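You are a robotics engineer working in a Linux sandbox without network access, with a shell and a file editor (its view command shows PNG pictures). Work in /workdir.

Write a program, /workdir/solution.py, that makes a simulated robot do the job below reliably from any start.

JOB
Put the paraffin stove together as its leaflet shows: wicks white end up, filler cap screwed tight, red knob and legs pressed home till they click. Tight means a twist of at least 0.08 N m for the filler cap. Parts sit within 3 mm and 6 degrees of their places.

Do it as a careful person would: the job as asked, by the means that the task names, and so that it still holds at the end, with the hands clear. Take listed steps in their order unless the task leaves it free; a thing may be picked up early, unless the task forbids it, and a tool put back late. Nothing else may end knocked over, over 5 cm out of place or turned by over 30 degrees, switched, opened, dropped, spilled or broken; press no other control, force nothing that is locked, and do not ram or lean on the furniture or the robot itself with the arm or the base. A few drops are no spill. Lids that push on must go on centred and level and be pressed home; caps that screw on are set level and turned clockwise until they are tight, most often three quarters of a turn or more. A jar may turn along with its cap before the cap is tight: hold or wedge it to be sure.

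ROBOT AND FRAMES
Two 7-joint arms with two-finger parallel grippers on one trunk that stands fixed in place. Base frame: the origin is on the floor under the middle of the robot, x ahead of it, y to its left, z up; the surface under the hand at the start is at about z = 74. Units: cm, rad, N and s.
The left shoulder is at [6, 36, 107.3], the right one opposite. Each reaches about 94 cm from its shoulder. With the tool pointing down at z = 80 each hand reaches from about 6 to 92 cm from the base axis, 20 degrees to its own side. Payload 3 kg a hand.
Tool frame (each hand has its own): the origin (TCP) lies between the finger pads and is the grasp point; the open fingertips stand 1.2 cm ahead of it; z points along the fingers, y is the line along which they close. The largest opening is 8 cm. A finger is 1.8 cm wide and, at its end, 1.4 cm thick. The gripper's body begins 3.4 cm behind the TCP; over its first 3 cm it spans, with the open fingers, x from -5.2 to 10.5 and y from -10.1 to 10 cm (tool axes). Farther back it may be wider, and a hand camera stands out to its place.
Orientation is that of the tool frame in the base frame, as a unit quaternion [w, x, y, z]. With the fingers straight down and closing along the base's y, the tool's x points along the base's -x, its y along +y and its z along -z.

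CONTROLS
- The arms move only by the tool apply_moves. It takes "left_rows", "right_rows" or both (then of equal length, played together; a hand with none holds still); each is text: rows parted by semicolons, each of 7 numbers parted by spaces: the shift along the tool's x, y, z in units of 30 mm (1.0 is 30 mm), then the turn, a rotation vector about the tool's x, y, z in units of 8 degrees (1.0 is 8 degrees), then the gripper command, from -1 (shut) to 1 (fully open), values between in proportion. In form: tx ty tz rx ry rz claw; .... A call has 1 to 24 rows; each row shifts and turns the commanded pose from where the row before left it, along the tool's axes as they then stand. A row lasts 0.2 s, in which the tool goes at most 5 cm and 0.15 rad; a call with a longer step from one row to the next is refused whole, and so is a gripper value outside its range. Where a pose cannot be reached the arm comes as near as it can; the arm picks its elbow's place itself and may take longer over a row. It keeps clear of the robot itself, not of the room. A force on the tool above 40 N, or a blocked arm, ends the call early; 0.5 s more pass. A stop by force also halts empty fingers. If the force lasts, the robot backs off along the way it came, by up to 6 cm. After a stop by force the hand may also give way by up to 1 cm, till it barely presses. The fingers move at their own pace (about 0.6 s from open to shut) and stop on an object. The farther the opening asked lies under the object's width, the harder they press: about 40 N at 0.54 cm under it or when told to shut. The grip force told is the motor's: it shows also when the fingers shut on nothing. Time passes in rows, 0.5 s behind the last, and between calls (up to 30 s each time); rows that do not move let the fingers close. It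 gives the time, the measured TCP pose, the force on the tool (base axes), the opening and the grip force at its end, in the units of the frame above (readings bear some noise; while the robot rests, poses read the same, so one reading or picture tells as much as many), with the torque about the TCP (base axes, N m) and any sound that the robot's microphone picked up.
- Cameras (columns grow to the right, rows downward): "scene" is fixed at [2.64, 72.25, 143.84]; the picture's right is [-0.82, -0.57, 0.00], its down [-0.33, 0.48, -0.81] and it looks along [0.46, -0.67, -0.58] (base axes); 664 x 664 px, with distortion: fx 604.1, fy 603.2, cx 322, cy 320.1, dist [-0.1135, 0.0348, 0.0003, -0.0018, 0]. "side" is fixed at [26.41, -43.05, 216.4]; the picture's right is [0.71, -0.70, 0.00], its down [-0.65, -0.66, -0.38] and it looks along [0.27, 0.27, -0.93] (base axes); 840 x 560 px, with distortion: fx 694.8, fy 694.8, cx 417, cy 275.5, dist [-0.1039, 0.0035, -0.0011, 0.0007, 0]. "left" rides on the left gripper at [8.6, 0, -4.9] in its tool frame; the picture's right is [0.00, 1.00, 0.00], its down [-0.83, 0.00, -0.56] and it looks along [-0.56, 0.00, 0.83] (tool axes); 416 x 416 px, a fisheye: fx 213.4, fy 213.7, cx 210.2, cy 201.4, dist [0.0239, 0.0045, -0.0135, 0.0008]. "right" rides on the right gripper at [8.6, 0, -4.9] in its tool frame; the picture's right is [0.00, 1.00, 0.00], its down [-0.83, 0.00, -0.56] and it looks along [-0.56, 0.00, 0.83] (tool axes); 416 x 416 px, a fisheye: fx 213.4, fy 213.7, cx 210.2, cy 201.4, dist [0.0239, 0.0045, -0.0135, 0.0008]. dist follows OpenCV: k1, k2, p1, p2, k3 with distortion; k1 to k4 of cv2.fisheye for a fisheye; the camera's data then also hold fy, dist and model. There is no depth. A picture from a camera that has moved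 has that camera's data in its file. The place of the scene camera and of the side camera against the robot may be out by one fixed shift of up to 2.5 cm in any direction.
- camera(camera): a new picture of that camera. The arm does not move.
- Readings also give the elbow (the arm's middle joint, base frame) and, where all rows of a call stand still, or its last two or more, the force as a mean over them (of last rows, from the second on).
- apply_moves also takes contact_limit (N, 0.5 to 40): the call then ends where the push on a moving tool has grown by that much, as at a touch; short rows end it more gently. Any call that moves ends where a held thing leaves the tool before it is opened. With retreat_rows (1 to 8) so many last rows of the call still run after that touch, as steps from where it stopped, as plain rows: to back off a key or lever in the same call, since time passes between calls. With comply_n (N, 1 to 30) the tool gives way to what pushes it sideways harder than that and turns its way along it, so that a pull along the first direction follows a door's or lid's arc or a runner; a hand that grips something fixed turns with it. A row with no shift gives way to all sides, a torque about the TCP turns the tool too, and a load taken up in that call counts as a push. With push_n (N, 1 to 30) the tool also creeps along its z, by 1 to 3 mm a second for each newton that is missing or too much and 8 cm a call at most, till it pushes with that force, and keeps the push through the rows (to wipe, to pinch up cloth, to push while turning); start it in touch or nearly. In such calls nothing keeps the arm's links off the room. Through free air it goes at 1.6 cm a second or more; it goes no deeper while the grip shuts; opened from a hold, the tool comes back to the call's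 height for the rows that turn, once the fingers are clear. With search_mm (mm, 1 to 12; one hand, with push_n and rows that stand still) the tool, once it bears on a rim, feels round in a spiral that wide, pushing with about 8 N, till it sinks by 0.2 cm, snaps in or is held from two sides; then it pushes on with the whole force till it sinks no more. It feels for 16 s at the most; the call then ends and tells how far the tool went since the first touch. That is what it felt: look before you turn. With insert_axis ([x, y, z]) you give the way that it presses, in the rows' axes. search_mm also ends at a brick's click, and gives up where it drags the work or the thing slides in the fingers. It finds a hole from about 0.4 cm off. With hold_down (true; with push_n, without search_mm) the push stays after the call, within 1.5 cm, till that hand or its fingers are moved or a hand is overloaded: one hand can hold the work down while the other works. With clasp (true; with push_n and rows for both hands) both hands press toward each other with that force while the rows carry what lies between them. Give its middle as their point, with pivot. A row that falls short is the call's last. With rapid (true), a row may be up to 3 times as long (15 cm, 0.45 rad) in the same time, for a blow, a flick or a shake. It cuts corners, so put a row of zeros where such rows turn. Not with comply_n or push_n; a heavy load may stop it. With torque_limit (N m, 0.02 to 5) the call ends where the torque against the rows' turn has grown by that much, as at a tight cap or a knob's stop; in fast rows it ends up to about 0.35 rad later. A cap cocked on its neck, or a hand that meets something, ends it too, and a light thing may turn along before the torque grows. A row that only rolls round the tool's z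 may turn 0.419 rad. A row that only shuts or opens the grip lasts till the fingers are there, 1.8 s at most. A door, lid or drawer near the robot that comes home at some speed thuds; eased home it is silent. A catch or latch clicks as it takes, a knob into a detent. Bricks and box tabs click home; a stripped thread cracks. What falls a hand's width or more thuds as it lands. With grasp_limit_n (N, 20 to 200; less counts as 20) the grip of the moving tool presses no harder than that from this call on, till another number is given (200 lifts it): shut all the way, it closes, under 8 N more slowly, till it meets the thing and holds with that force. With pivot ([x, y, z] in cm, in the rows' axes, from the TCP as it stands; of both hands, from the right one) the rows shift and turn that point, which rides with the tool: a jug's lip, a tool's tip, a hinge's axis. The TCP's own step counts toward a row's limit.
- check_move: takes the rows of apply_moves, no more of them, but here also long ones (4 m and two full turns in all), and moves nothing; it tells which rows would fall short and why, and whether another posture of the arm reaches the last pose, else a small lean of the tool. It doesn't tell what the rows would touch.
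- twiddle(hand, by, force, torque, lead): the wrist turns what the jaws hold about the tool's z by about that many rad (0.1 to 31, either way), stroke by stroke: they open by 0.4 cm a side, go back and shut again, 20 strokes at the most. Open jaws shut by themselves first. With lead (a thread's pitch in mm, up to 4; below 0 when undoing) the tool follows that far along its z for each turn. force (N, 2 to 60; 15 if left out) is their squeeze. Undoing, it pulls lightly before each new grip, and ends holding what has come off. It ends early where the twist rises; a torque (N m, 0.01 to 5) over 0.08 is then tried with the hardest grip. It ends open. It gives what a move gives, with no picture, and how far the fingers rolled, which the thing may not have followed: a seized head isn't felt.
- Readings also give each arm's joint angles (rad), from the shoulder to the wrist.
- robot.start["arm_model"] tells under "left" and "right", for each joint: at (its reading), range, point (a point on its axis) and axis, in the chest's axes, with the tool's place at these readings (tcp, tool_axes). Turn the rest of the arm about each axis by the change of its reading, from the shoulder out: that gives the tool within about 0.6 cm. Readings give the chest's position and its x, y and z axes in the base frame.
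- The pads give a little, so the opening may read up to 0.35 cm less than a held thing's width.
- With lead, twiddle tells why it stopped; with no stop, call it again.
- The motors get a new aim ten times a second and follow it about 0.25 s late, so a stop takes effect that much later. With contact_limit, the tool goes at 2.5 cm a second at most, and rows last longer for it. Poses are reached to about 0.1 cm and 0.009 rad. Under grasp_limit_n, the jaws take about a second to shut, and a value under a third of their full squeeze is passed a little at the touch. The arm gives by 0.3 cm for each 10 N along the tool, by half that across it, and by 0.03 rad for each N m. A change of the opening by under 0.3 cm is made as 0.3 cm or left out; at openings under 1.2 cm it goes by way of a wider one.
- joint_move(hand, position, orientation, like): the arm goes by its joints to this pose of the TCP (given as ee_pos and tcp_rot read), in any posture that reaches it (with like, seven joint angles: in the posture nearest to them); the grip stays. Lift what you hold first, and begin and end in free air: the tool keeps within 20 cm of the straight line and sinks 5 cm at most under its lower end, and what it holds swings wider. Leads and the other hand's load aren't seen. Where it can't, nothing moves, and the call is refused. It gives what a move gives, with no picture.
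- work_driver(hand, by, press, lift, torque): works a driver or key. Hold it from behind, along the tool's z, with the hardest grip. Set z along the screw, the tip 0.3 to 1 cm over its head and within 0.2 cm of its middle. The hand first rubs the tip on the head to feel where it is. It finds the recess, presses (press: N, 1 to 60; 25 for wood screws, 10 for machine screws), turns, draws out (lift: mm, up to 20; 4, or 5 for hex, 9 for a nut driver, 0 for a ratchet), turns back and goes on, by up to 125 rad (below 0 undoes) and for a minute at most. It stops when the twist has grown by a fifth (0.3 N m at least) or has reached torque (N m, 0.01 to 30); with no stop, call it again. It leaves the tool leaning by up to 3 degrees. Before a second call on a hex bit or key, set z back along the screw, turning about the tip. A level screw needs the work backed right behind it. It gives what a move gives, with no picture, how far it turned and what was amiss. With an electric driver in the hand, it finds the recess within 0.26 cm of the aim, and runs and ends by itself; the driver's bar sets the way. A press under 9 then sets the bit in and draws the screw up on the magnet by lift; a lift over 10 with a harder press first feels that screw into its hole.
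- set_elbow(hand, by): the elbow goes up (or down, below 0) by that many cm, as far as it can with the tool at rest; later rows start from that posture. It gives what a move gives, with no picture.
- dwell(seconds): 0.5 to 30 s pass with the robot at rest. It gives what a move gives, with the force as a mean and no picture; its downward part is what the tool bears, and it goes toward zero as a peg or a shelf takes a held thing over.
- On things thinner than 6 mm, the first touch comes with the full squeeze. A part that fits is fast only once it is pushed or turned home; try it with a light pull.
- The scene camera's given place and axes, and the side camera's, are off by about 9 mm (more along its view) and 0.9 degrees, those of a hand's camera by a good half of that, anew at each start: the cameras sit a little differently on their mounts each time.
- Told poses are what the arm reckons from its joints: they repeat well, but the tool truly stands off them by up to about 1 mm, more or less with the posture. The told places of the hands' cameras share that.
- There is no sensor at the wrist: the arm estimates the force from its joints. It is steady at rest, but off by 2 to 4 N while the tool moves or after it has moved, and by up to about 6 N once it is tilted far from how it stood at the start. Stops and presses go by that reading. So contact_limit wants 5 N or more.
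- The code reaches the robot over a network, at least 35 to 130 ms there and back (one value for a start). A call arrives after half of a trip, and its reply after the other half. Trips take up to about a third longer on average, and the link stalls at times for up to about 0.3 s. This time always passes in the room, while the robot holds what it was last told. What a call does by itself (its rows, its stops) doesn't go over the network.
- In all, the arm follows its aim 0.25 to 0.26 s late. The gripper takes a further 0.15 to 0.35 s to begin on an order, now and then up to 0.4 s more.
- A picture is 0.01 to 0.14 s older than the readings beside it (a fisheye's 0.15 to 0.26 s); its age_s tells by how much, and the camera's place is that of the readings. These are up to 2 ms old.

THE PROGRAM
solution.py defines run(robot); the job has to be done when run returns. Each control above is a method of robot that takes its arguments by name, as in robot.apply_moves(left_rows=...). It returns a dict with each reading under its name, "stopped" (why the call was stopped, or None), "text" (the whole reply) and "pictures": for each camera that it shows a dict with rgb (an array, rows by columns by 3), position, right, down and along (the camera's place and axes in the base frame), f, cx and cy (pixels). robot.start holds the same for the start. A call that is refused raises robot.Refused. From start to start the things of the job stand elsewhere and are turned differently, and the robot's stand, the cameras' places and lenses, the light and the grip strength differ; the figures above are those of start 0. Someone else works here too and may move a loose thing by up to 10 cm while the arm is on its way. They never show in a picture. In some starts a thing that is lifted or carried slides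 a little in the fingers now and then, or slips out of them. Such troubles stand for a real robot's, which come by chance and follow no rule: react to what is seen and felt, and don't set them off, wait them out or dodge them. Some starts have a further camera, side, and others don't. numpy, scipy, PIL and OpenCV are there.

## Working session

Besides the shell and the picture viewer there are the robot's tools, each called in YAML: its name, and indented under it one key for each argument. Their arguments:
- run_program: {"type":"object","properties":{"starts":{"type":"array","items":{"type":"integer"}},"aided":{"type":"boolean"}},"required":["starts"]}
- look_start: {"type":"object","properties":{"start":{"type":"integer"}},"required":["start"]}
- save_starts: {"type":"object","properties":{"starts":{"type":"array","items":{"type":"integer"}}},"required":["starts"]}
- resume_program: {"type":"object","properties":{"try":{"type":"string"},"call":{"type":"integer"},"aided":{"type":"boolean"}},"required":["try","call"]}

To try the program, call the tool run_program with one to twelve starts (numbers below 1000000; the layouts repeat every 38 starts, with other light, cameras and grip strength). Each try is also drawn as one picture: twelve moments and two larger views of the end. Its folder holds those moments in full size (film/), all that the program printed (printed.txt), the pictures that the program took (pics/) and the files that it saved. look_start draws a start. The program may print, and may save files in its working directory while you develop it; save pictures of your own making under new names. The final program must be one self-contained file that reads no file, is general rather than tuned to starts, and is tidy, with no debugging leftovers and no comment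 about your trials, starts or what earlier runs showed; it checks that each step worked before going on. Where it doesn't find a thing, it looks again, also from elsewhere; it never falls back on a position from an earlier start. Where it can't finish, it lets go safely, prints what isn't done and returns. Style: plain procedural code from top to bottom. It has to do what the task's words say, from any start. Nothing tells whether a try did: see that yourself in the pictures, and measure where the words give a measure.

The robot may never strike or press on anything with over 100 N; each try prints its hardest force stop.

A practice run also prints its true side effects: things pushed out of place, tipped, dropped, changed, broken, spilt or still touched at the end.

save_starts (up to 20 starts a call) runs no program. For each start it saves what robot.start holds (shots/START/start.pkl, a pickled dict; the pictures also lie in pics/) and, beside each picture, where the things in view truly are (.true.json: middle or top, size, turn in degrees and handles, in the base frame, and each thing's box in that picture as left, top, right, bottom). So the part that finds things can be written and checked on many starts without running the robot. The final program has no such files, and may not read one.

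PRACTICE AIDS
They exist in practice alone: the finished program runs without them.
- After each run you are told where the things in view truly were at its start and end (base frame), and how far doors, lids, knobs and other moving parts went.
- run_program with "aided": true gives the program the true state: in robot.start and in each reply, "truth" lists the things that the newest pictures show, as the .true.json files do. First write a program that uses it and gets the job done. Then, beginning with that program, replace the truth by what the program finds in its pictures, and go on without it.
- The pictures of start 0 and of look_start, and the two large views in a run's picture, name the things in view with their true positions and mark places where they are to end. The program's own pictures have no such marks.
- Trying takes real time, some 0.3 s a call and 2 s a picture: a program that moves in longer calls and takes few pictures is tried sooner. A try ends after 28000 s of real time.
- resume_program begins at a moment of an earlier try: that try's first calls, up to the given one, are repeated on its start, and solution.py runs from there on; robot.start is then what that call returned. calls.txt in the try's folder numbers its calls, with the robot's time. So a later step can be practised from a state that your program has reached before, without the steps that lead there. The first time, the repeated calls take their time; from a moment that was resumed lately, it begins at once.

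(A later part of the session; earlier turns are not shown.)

```bash
cd /workdir; ls; wc -l src/*; cmp solution.py /tmp/final_063.py && echo same; cat src/j_work.py
```

```text
__pycache__
ba0.py
blk.py
blkv.py
build.sh
dev.py
dims.py
dr.py
ed.py
ev.py
final.py
geo0.pkl
geo0.py
hh.py
hs.py
jj.py
knobs.py
lg.sh
mode.txt
mont.py
ok.py
pics
pl.py
reg.py
rs.sh
runs
shots
sm.py
solution.py
src
st.py
start0
syn.py
t1.py
t2.py
t3.py
t4.py
tab.py
tab2.py
tab3.py
vis0.py
   131 src/a_head.py
   145 src/b_motion.py
    39 src/base0.py
   273 src/c_camera.py
    98 src/d_tank.py
    94 src/dbg.py
    25 src/e1.py
     8 src/e10.py
    27 src/e11.py
     6 src/e12.py
     8 src/e13.py
    24 src/e14.py
     6 src/e15.py
    27 src/e16.py
    36 src/e17.py
    13 src/e18.py
     7 src/e19.py
    29 src/e2.py
    39 src/e20.py
    11 src/e21.py
     9 src/e22.py
    30 src/e3.py
    17 src/e4.py
    25 src/e5.py
    39 src/e6.py
    19 src/e7.py
    13 src/e8.py
    24 src/e9.py
   161 src/e_parts.py
   253 src/f_find.py
   181 src/g_room.py
   295 src/h_plan.py
   174 src/i_look.py
   536 src/j_work.py
  2822 total
same
# ---------------------------------------------------------------- taking a part
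# state['held'] is the name of the part in the hand and its pose in the tool's frame, or None.

def is_holding(hand):
    width = state['width']
    return state['jaws'][hand] == 0 and -min(0.35, 0.6 * width) < read(hand, 'opening') - width < 0.18


def grasp(hand, name, turned=DOWN):
    state['width'] = width_in(name, turned)
    jaws(hand, 0.0)
    note('grip', read(hand, 'opening'))
    if state['reading']['stopped'] or not is_holding(hand):
        raise Trouble('the fingers did not close on the %s' % name)


def check_hold(hand):
    if not is_holding(hand):
        raise Trouble('the %s has slipped out of the fingers' % state['held'][0])


def last_look(hand, name, source, over):
    """Makes sure that the part is still there and corrects its place across the line of sight."""
    middle, solids = middle_of(name, source), room(source)
    poses = [over] + [view_pose(over[0], easy_yaw(hand, middle) + yaw, 0.0, 2.0) for yaw in (0, -0.8, 0.8, -1.6, 1.6, -2.4, 2.4)]
    free = [pose for pose in poses if distances(np.linspace(placed(pose, LENS), middle, 40)[:-3], solids).min() > 0.4]
    if free and free[0] is not over:
        shot = view(hand, free[0])
    else:
        go(hand, over)
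        shot = look(hand)
    seen, quality = fit([shot], outline_at(name, source), source, [1.0, 1.0, 0.01, 1e-3, 1e-3, 1e-3],
                        (8, 6, 4, 3, 2, 2), screens_but(name))
    note('pick', name, seen[0], 'shift', seen[0] - source[0], round(quality, 2))
    if quality < 0.8 * PARTS[name]['sure'] or norm(seen[0] - source[0]) > 0.9:
        raise Trouble('the %s is not where it was' % name)
    across = unit(np.cross(UP, middle - shot['eye']))
    return source[0] + across * ((seen[0] - source[0]) @ across), source[1]


def take(hand, name, source, pose):
    inside = compose(inverse(pose), source)
    use(hand)
    jaws(hand, open_gap(name, inside[1].T))
    seen = last_look(hand, name, source, hover_over(name, source, pose))
    pose = compose(seen, inverse(inside))
    state['tried'].append(pose)
    if norm(tool(hand)[0] - hover_over(name, seen, pose)[0]) > 1.0:
        go(hand, hover_over(name, seen, pose))
    move(hand, hover_over(name, seen, pose))
    for height in (1.0, 0.0):
        lower(hand, raised(pose, height), 0.5, 12)
    grasp(hand, name, inside[1].T)
    state['loose'][name] = [other for other in state['loose'][name] if other is not source]
    state['held'], state['taken from'] = (name, inside), seen


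def in_hand(shot):
    """A picture with its camera's place, and what can hide the held part, given in the tool's frame."""
    p, R = inverse(shot['tool'])
    screens = [(p + R @ foot, R @ axis, *size) for foot, axis, *size in screens_but(None)]
    return {**shot, 'eye': p + R @ shot['eye'], 'axes': R @ shot['axes'], 'screens': screens}


def past_held(shot):
    """A picture with the held part masked out."""
    clear = shot['clear'].copy()
    if state['held'] and state['held'][0] != 'pan support':
        name, inside = state['held']
        pixels = project(shot, placed(compose(shot['tool'], inside), hull_of(name)))
        cv2.fillConvexPoly(clear, cv2.convexHull(pixels.astype(np.int32)), 0)
    return {**shot, 'clear': cv2.erode(clear, np.ones((5, 5), np.uint8))}


def refit_held(hand, shots, knocked=False):
    """Corrects the held part's pose in the hand: it may have slid along its axis and, if it lay or was knocked, have turned."""
    name, inside = state['held']
    check_hold(hand)
    slack = [0.3, 0.05, 0.3, 0.08, 0.08, 0.08] if 'wall' in PARTS[name] else [0.1, 0.02, 0.1, 0.003, 0.03, 0.003]
    if name == 'leg' and not knocked and not has_fallen(name, state['taken from']):
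        slack[4] = 0.002
    guesses = [(inside[0] - slide * inside[1][:, 2], inside[1]) for slide in (0.0, -0.5, 0.5, 1.0, 1.5, 2.0)]
    tips = UP * (name in RACKED and tilt_of(state['taken from']) > 1.0)
    for sag in (-0.24, -0.16, -0.08, 0.08, 0.16, 0.24) if tips.any() else ():
        guesses.append(compose((tips, turn([0.0, sag, 0.0])), (inside[0] - tips, inside[1])))
    shots = [in_hand(shot) for shot in shots]
    fits = [fit(shots, outline_of(name, True), guess, slack, (8, 6, 4, 3, 2, 2), about=(tips, EYE)) for guess in guesses]
    pose, quality = max(fits, key=lambda result: result[1] + 0.12 * (result is fits[0]))
    note('held', compose(pose, inverse(inside))[0], turn_of(compose(pose, inverse(inside))[1]), round(quality, 2))
    if quality > 0.7 * PARTS[name]['sure']:
        state['held'] = name, pose


def let_go(hand):
    """Opens the fingers a little and lifts them off."""
    if state['jaws'][hand] == 0:
        jaws(hand, read(hand, 'opening') + 1.0)
    state['held'] = None
    move(hand, raised(tool(hand), 5.0), step=0.8)


def press(hand, force, rows, **options):
    """Pushes straight down with the given force."""
    stopped = play(hand, still(rows), push_n=force, insert_axis=list(-tool(hand)[1][2]), **options)['stopped']
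    if stopped and 'search_mm' not in options:
        raise Trouble(stopped)


def ease(hand, force):
    """Takes back what the arm has given under a push."""
    play(hand, rows_through(hand, [raised(tool(hand), 0.028 * force)], 0.3) + still(1))


def put_down(hand, pose, resting):
    """Sets the held part down off the stove, where it is expected to come to rest."""
    name = state['held'][0]
    go(hand, raised(pose, 3.0))
    check_hold(hand)
    touch(hand, raised(pose, 1.0), 0.5, 8)
    touch(hand, raised(pose, -0.5), 0.2, 5)
    if any(norm(resting[0] - hole) < 1.0 for _, hole in state['racks']) and height_over(hand, pose) > 0.7:
        press(hand, 8, 4, search_mm=5)
        if height_over(hand, pose) > PARTS[name]['rack'][2] - 0.3:
            raise Trouble('the %s does not go back into its rack' % name)
    note('down', tool(hand)[0] - pose[0])
    let_go(hand)
    state['loose'][name].append(resting)


def draw_clear(name, source):
    """Presses the shut fingers on a part that cannot be gripped where it is and draws it to where it can."""
    hand, pose, way, target = plan_slide(name, source)
    note('NOTE slide', hand, pose[0], way, 'lean %.2f' % angle(-UP, pose[1][:, 2]))
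    state['tried'].append(pose)
    jaws(hand, 0.0)
    go(hand, raised(pose, 3.0))
    if touch(hand, raised(pose, 0.8), 0.5, 10) or not touch(hand, raised(pose, -0.8), 0.2, 5):
        raise Trouble('the fingers did not come down on the %s' % name)
    note('NOTE on it', tool(hand)[0] - pose[0], read(hand, 'ft_force'))
    rows = rows_through(hand, [(tool(hand)[0] + way, pose[1])], 0.3)
    play(hand, still(3) + rows + still(2), push_n=8, insert_axis=list(-pose[1][2]))
    note('NOTE slid', tool(hand)[0] - pose[0], read(hand, 'ft_force'), brief())
    move(hand, raised(tool(hand), 4.0), step=0.3)
    jaws(hand, 8.0)
    state['loose'][name] = [target if other is source else other for other in state['loose'][name]]


# ---------------------------------------------------------------- putting a part on the stove

def refit_tank(shots):
    """Corrects the tank's pose as these pictures show it; tells whether they show it near where it was."""
    p, R = state['tank']
    pose, quality = fit([past_held(shot) for shot in shots], tank_outline, (at_height(p, BOARD), spun(bearing(R[:, 0]))),
                        [0.5, 0.5, 0.05, 1e-4, 1e-4, 0.02], (8, 6, 4, 3, 2, 2), screens_but(None)[1:])
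    note('tank', pose[0], 'shift', pose[0] - p, round(bearing(pose[1][:, 0]) - bearing(R[:, 0]), 4), round(quality, 2))
    if quality > 0.4:
        state['tank'] = pose
    return quality > 0.4


def find_tank_again(hand):
    for round_ in range(3):
        middle = tank_middle([past_held(shot) for shot in round_tank(hand, state['tank'][0], 22.0, round_)])
        if fit_tank([past_held(shot) for shot in round_tank(hand, middle, 13.0, round_)]):
            return
    raise Trouble('the tank was not found again')


def overview_pose(hand, item, over):
    """A second place from which the camera sees the seat past the held part."""
    name = item[0]
    yaw, easy = yaw_and_lean(hand, over)[0], easy_yaw(hand, over[0])
    if name == 'leg' and angle(-UP, over[1][:, 2]) > 0.6:
        return raised(over, 8.0)
    if name == 'leg':
        yaws = [easy + wrap(bearing(state['tank'][0] - seat_of(item)) + by - easy) for by in (-0.6, 0.0, 0.6)]
        yaw = max(yaws, key=lambda other: min(abs(other - yaw), 0.8) - 9.0 * (abs(other - easy) > 2.5))
        return at_height(seat_of(item), over[0][2]), upright(yaw)
    ahead = 7.0 + PARTS[name]['radius'] * ('wall' in PARTS[name])
    return view_pose(at_height(state['tank'][0], over[0][2]), yaw, ahead, 4.0)


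def aim(item, R):
    """The tool's pose, turned about as R is, that sets the held part upright on its seat."""
    foot, axes = state['held'][1]
    R = swing(R @ axes[:, 2], UP) @ R
    if item[0] == 'pan support':
        R = spun(wrap(3 * (bearing(home_of(item)[1][:, 0]) - bearing(R @ axes[:, 0]))) / 3) @ R
    return seat_of(item) - R @ foot, R


def line_up(hand, item, put, knocked):
    """Brings the held part over its seat, by what the camera shows of both; returns the tool's pose for the seat."""
    hover = PARTS[item[0]]['hover']
    for _ in range(3):
        shots = [view(hand, overview_pose(hand, item, raised(put, hover)))]
        if has_fallen(item[0], state['taken from']):
            refit_held(hand, shots)
            put = aim(item, put[1])
        go(hand, raised(put, hover))
        shots.append(look(hand))
        refit_held(hand, shots, knocked)
        if refit_tank(shots):
            put = aim(item, put[1])
            move(hand, raised(put, hover))
            return put
        find_tank_again(hand)
        put = way_home(hand, item)
    raise Trouble('the tank cannot be made out')


def insert(hand, item, put, aside):
    """Lowers the held part into its guide, feeling round for it if need be; tells whether it has gone in.

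    A leg may hang lower in the fingers than it seems to, and then only its click tells.
    """
    part, is_leg = PARTS[item[0]], item[0] == 'leg'
    depth = part['entry'] - part['seat']
    put = put[0] + aside * unit(at_height(put[1][:, 0], 0.0)), put[1]
    if not touch(hand, raised(put, depth + 1.2), 0.5, 8) and not touch(hand, raised(put, depth + 0.5), 0.3, 8):
        spy('over', item[0], hand)
        touch(hand, raised(put, -0.4), 0.2, 5)
    note('touch', tool(hand)[0] - put[0])
    if height_over(hand, put) > depth + (2.8 if is_leg else 0.6):
        return False
    for force, options in [(9, {}), (9, {'search_mm': 4})] + [(22, {})] * is_leg:
        if height_over(hand, put) > part['caught'] and 'snap' not in state['heard']:
            press(hand, force, 6, **options)
            note('search', options, tool(hand)[0] - put[0], brief())
    return height_over(hand, put) <= part['caught'] or 'snap' in state['heard']


def click_home(hand, item):
    """Presses until the part clicks; where no click is heard, a light pull tells whether it is fast."""
    for force in (16, 22, 28):
        if 'snap' not in state['heard']:
            press(hand, force, 6)
            note('press', force, tool(hand)[0], state['heard'].split())
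    press(hand, 14, 3)
    ease(hand, 14)
    if 'snap' not in state['heard']:
        pressed = tool(hand)
        if not touch(hand, raised(pressed, 0.6), 0.1, 7):
            raise Trouble('the %s did not click' % item[0])
        move(hand, pressed, step=0.2)
    state['fast'].add(item)


def collar_rise(shots, foot):
    """How far the upper end of a wick's brass lies above where it would with the wick at this foot; FAR for no wick."""
    heights, profile = np.arange(2.0, 6.0, 0.1), 0.0
    for shot in shots:
        front = foot + 0.4 * unit(at_height(camera(shot)[0] - foot, 0.0))
        profile = profile + sample(tint(shot, 'brass'), project(shot, front + np.outer(heights, UP))) / len(shots)
    fall = profile[:-4] - profile[4:]
    return heights[2 + np.argmax(fall)] - 3.55 if fall.max() > 0.22 else FAR


def over_seat(item, yaw):
    return view_pose(seat_of(item) + UP * PARTS[item[0]]['height'], yaw, 1.0, 6.0)


def inspect(hand, item, height):
    """Looks at a seat from several sides. A part that is home counts as done; of one that is only near, the pose is returned."""
    name, part = item[0], PARTS[item[0]]
    yaw, easy = yaw_and_lean(hand, tool(hand))[0], easy_yaw(hand, tool(hand)[0])
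    shots = [look(hand)]
    state['done'].add(item)
    for by in (1.3, 2.4, 0.6):
        shots.append(view(hand, over_seat(item, yaw - math.copysign(by, yaw - easy))))
        refit_tank(shots)
        home = raised(home_of(item), height - part['seat'])
        rises = [min(collar_rise(shots, home[0]), 1.5)] if name == 'wick' else [0.0, 0.7, 1.4]
        fits = [fit_part(shots, name, raised(home, z), [0.2, 0.2, 0.3, 0.03, 0.03, 0.03]) for z in rises]
        pose, quality = max(fits, key=lambda result: result[1] - 0.1 * norm(result[0][0] - home[0]))
        off = middle_of(name, pose) - middle_of(name, home)
        note('home', off, round(tilt_of(pose), 3), round(quality, 2), round(rises[0], 2))
        spy('end', name, hand)
        if name in CLICKING:
            sits = item in state['fast']
        elif name == 'wick':
            sits = abs(rises[0]) < 0.3
        else:
            sits = quality > 0.42 and np.abs(off).max() < 0.4 and tilt_of(pose) < 0.08
        if sits:
            return None
    state['done'].remove(item)
    if part['places'] == [MIDDLE]:
        fits += [fit_part(shots, name, raised(home, z), FREE, (16, 12, 8, 6, 4, 3, 2, 2)) for z in (0.5, 1.5)]
    pose, quality = max(fits, key=lambda result: result[1] - 0.1 * norm(result[0][0] - home[0]))
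    note('NOTE stray', pose[0] - home[0], round(tilt_of(pose), 3), [round(q, 2) for _, q in fits])
    return pose if quality > 0.42 else None


def check_home(hand, item, height):
    inspect(hand, item, height)
    if item not in state['done']:
        raise Trouble('the %s does not sit in its place' % item[0])


def look_on_stove(item):
    """A part that has slipped or has not gone home may be on the stove; returns its pose if it has to be taken again."""
    name, hand = item[0], nearer_hand(seat_of(item))
    state['loose'][name] = [pose for pose in state['loose'][name] if not is_on_stove(pose)]
    state['done'].add(item)
    view(hand, over_seat(item, easy_yaw(hand, seat_of(item)) + 1.0))
    pose = inspect(hand, item, PARTS[name]['seat'])
    if pose:
        state['loose'][name] = [pose] + state['loose'][name][:missing(name) - 1]
    return pose


def put_on(hand, item, put):
    """Sets the held part into its guide; where it does not go in, it is lined up anew and tried a little aside."""
    state['tried'].append(put)
    for attempt, aside in enumerate((0.0, 0.0, 0.5, -0.5)):
        put = line_up(hand, item, put, attempt > 0)
        if insert(hand, item, put, aside):
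            return
        move(hand, raised(tool(hand), 3.0), step=0.5)
    raise Trouble('the %s does not go into its place' % item[0])


def screw(hand, pose):
    """Turns the cap stroke by stroke until it is tight; one that binds at once is cocked and is turned back."""
    for _ in range(32):
        reply = call('twiddle', hand=hand, by=STROKE, force=15, torque=0.13, lead=2)
        state['turned'] += float(reply['fingers rolled'])
        note_if(reply['stopped'], 'screw', round(state['turned'], 1), reply['stopped'], tool(hand)[0] - pose[0])
        if 'rose to the torque' in str(reply['stopped']):
            if state['turned'] > 4.0:
                state['jaws'][hand] = float(read(hand, 'opening'))
                return
            call('twiddle', hand=hand, by=-state['turned'] - 0.3, force=30, lead=-2)
            state['turned'] = 0.0
            jaws(hand, open_gap('filler cap'))
        state['jaws'][hand] = float(read(hand, 'opening'))
        move(hand, (at_height(pose[0], tool(hand)[0][2]), pose[1]), contact_limit=15)
    raise Trouble('the filler cap does not get tight')


def tighten(item, attempt):
    """Screws the cap down that sits on the neck."""
    name, solids = item[0], room()
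    ways = [(cost + height + 0.5 * (hand != state['hand']), hand, pose) for hand in SIDE for height in (1.8, 2.0, 2.2, 2.5)
            for cost, pose in ways_to_hold(hand, name, home_of(item), grip_of((0, 0), height, 0.0, 0.0), open_gap(name), solids,
                                           (0.0, STROKE / 2, STROKE))]
    if not ways:
        raise Trouble('the filler cap is out of reach')
    _, hand, pose = min(ways, key=lambda way: way[0])
    note('PLAN', ('tighten', 0), hand, 'lean 0', pose[0] - seat_of(item))
    grip = compose(inverse(state['tank']), pose)
    if not refit_tank(round_tank(hand, state['tank'][0], 13.0, attempt)):
        find_tank_again(hand)
    pose = compose(state['tank'], grip)
    state['tried'].append(pose)
    jaws(hand, open_gap(name))
    go(hand, raised(pose, 3.0))
    lower(hand, pose, 0.5, 12)
    grasp(hand, name)
    screw(hand, pose)
    let_go(hand)
    check_home(hand, item, PARTS[name]['home'])


def draw_tank_near():
    """Slides the tank a little towards the robot, by a leg socket, if its neck is beyond the reach of both hands."""
    neck = on_tank(NECK)
    hand = nearer_hand(neck + vec(0.0, 3.0, 0.0))
    if min(norm((neck - shoulder(each))[:2]) for each in SIDE) < 79.2:
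        return
    inward = at_height(shoulder(hand) - neck, 0.0)
    way = np.clip(4.5, norm(inward) - 79.0, norm(inward) - 78.0) * unit(inward)
    socket = max((on_tank(place) for place in SOCKETS), key=lambda point: point @ way)
    yaw = bearing(socket - state['tank'][0])
    pose = at_height(socket, BOARD + 6.8), upright(easy_yaw(hand, socket) + wrap(2 * (yaw - easy_yaw(hand, socket))) / 2)
    use(hand)
    jaws(hand, 3.8)
    go(hand, raised(pose, 3.0))
    lower(hand, pose, 0.4, 12)
    jaws(hand, 0.0)
    note('NOTE socket', read(hand, 'opening'))
    move(hand, (pose[0] + way, pose[1]), step=0.3, contact_limit=25)
    let_go(hand)
    state['tank'] = state['tank'][0] + way, state['tank'][1]
    find_tank_again(hand)


# ---------------------------------------------------------------- the job

def choose(item, source):
    """A plan for the part, and the pose in which it will rest on the board if it cannot go to the stove at once."""
    name = item[0]
    direct = not (name in SQUAT and tilt_of(source) > 0.1)
    plan = direct and workable(name, source, plans(name, source, home_of(item), True), PARTS[name]['hover'])
    options = [(plan, None)] * bool(plan)
    if not plan or name in SQUAT and plan[0] > 4.0:
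        options += plan_rest(item, source)
    return min(options, key=lambda option: option[0][0] + 1.5 * bool(option[1]), default=(None, None))


def bring_on(item, source):
    """Takes a part to its place on the stove or to a rest on the way there."""
    name = item[0]
    plan, resting = choose(item, source)
    if not plan:
        return draw_clear(name, source)
    tell_plan(item if resting is None else ('rest', resting[0]), source, plan)
    _, hand, _, grip_pose, put = plan
    take(hand, name, source, grip_pose)
    state['heard'] = ''
    off = source[0] - seat_of(item)
    if name not in CLICKING or norm(off[:2]) > 0.4 or off[2] > PARTS[name]['caught']:
        move(hand, raised(tool(hand), 3.0), step=0.6)
        if resting:
            return put_down(hand, put, resting)
        put_on(hand, item, put)
    if name in CLICKING:
        click_home(hand, item)
    let_go(hand)
    check_home(hand, item, PARTS[name]['seat'])


def put_back(hand, attempt):
    """Sets the held part down where it came from or, failing that, on a free place as it rested there."""
    name, inside = state['held']
    resting = state['taken from']
    touch(hand, raised(tool(hand), 2.5), 0.5, 16)
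    if attempt:
        spot = free_spots(name, resting)[attempt - 1]
        turned = spun(yaw_and_lean(hand, tool(hand))[0] - yaw_and_lean(hand, compose(resting, inverse(inside)))[0])
        resting = lying_pose(name, spot, bearing(turned @ resting[1][:, 2])) if tilt_of(resting) > 1.0 else (spot, turned)
    put_down(hand, compose(resting, inverse(inside)), resting)


def recover():
    """Gets the working hand empty and clear."""
    hand = state['hand']
    for attempt in range(4):
        if state['held'] and is_holding(hand):
            try_to(put_back, hand, attempt)
    if state['held']:
        state['loose'][state['held'][0]].append(state['taken from'])
    for _ in range(3):
        if try_to(let_go, hand):
            return
        p, R = tool(hand)
        away = unit(at_height(p - shoulder(OTHER[hand]), 0.0)) + unit(at_height(shoulder(hand) - p, 0.0)) / 2
        try_to(touch, hand, (p + 4.0 * away + 2.0 * UP, R), 0.5, 10)


def try_to(step, *arguments):
    """Tells whether a step that the work can do without has worked."""
    try:
        step(*arguments)
    except MISHAPS as trouble:
        print('Passing over:', trouble)
        return False
    return True


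def insist(step, *arguments, attempts):
    """Tries a step until it works; the step is told how often it has failed."""
    for attempt in range(attempts):
        try:
            return step(*arguments, attempt)
        except MISHAPS as trouble:
            print('Trying again:', trouble)
            note('TROUBLE', arguments, trouble, brief())
            recover()
    raise Trouble('too many tries have failed')


def get_to_know(hand, attempt):
    pictures = state['robot'].start['pictures']
    middle = state['tank'][0] if 'tank' in state else tank_middle([make_shot(each, pictures[each]) for each in SIDE])
    calibrate(hand, middle)


def prepare(attempt):
    survey()
    if any(len(state['loose'][name]) < missing(name) for name in PARTS):
        survey()
    draw_tank_near()


def assemble(item, attempt):
    """Gets one part home; after a failure it first looks where things are now."""
    stray = attempt and look_on_stove(item)
    if attempt and not stray and item not in state['done']:
        survey()
        if 'colour' in PARTS[item[0]]:
            search_stove(item[0])
    for _ in range(6):
        if item in state['done']:
            state['tried'], state['held high'] = [], set()
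            return
        bring_on(item, stray or locate(item[0], attempt))
        stray = None
    raise Trouble('the %s cannot be brought to the stove' % item[0])


def turn_in_order(item):
    """The kinds of part come as in the leaflet; of one kind, the places that the right hand gets at best come last."""
    return list(PARTS).index(item[0]), seat_of(item) @ flat(-1.75)


def begin(robot):
    state.update({
        'robot': robot, 'reading': robot.start, 'heard': '', 'hand': 'left', 'held high': set(),
        'jaws': {hand: 8.0 for hand in SIDE}, 'mount': {hand: np.zeros(6) for hand in SIDE},
        'balance': {hand: np.ones(3, np.float32) for hand in SIDE},
        'loose': {name: [] for name in PARTS}, 'racks': [], 'surveys': 0,
        'held': None, 'taken from': None, 'width': 0.0, 'tried': [], 'done': set(), 'fast': set(), 'turned': 0.0})


def run(robot):
    begin(robot)
    to_do = [(name, k) for name in PARTS for k in range(len(PARTS[name]['places']))]
    try:
        for hand in SIDE:
            insist(get_to_know, hand, attempts=3)
        insist(prepare, attempts=3)
        to_do.sort(key=turn_in_order)
        while to_do:
            insist(assemble, to_do[0], attempts=6)
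            if to_do[0][0] == 'filler cap':
                insist(tighten, to_do[0], attempts=3)
            to_do.pop(0)
    except Trouble as trouble:
        print('Stopped:', trouble)
    for hand in (state['hand'], OTHER[state['hand']]):
        try_to(park, hand)
    print('Not done: ' + ', '.join(name for name, _ in to_do) if to_do else 'The stove is put together.')
```

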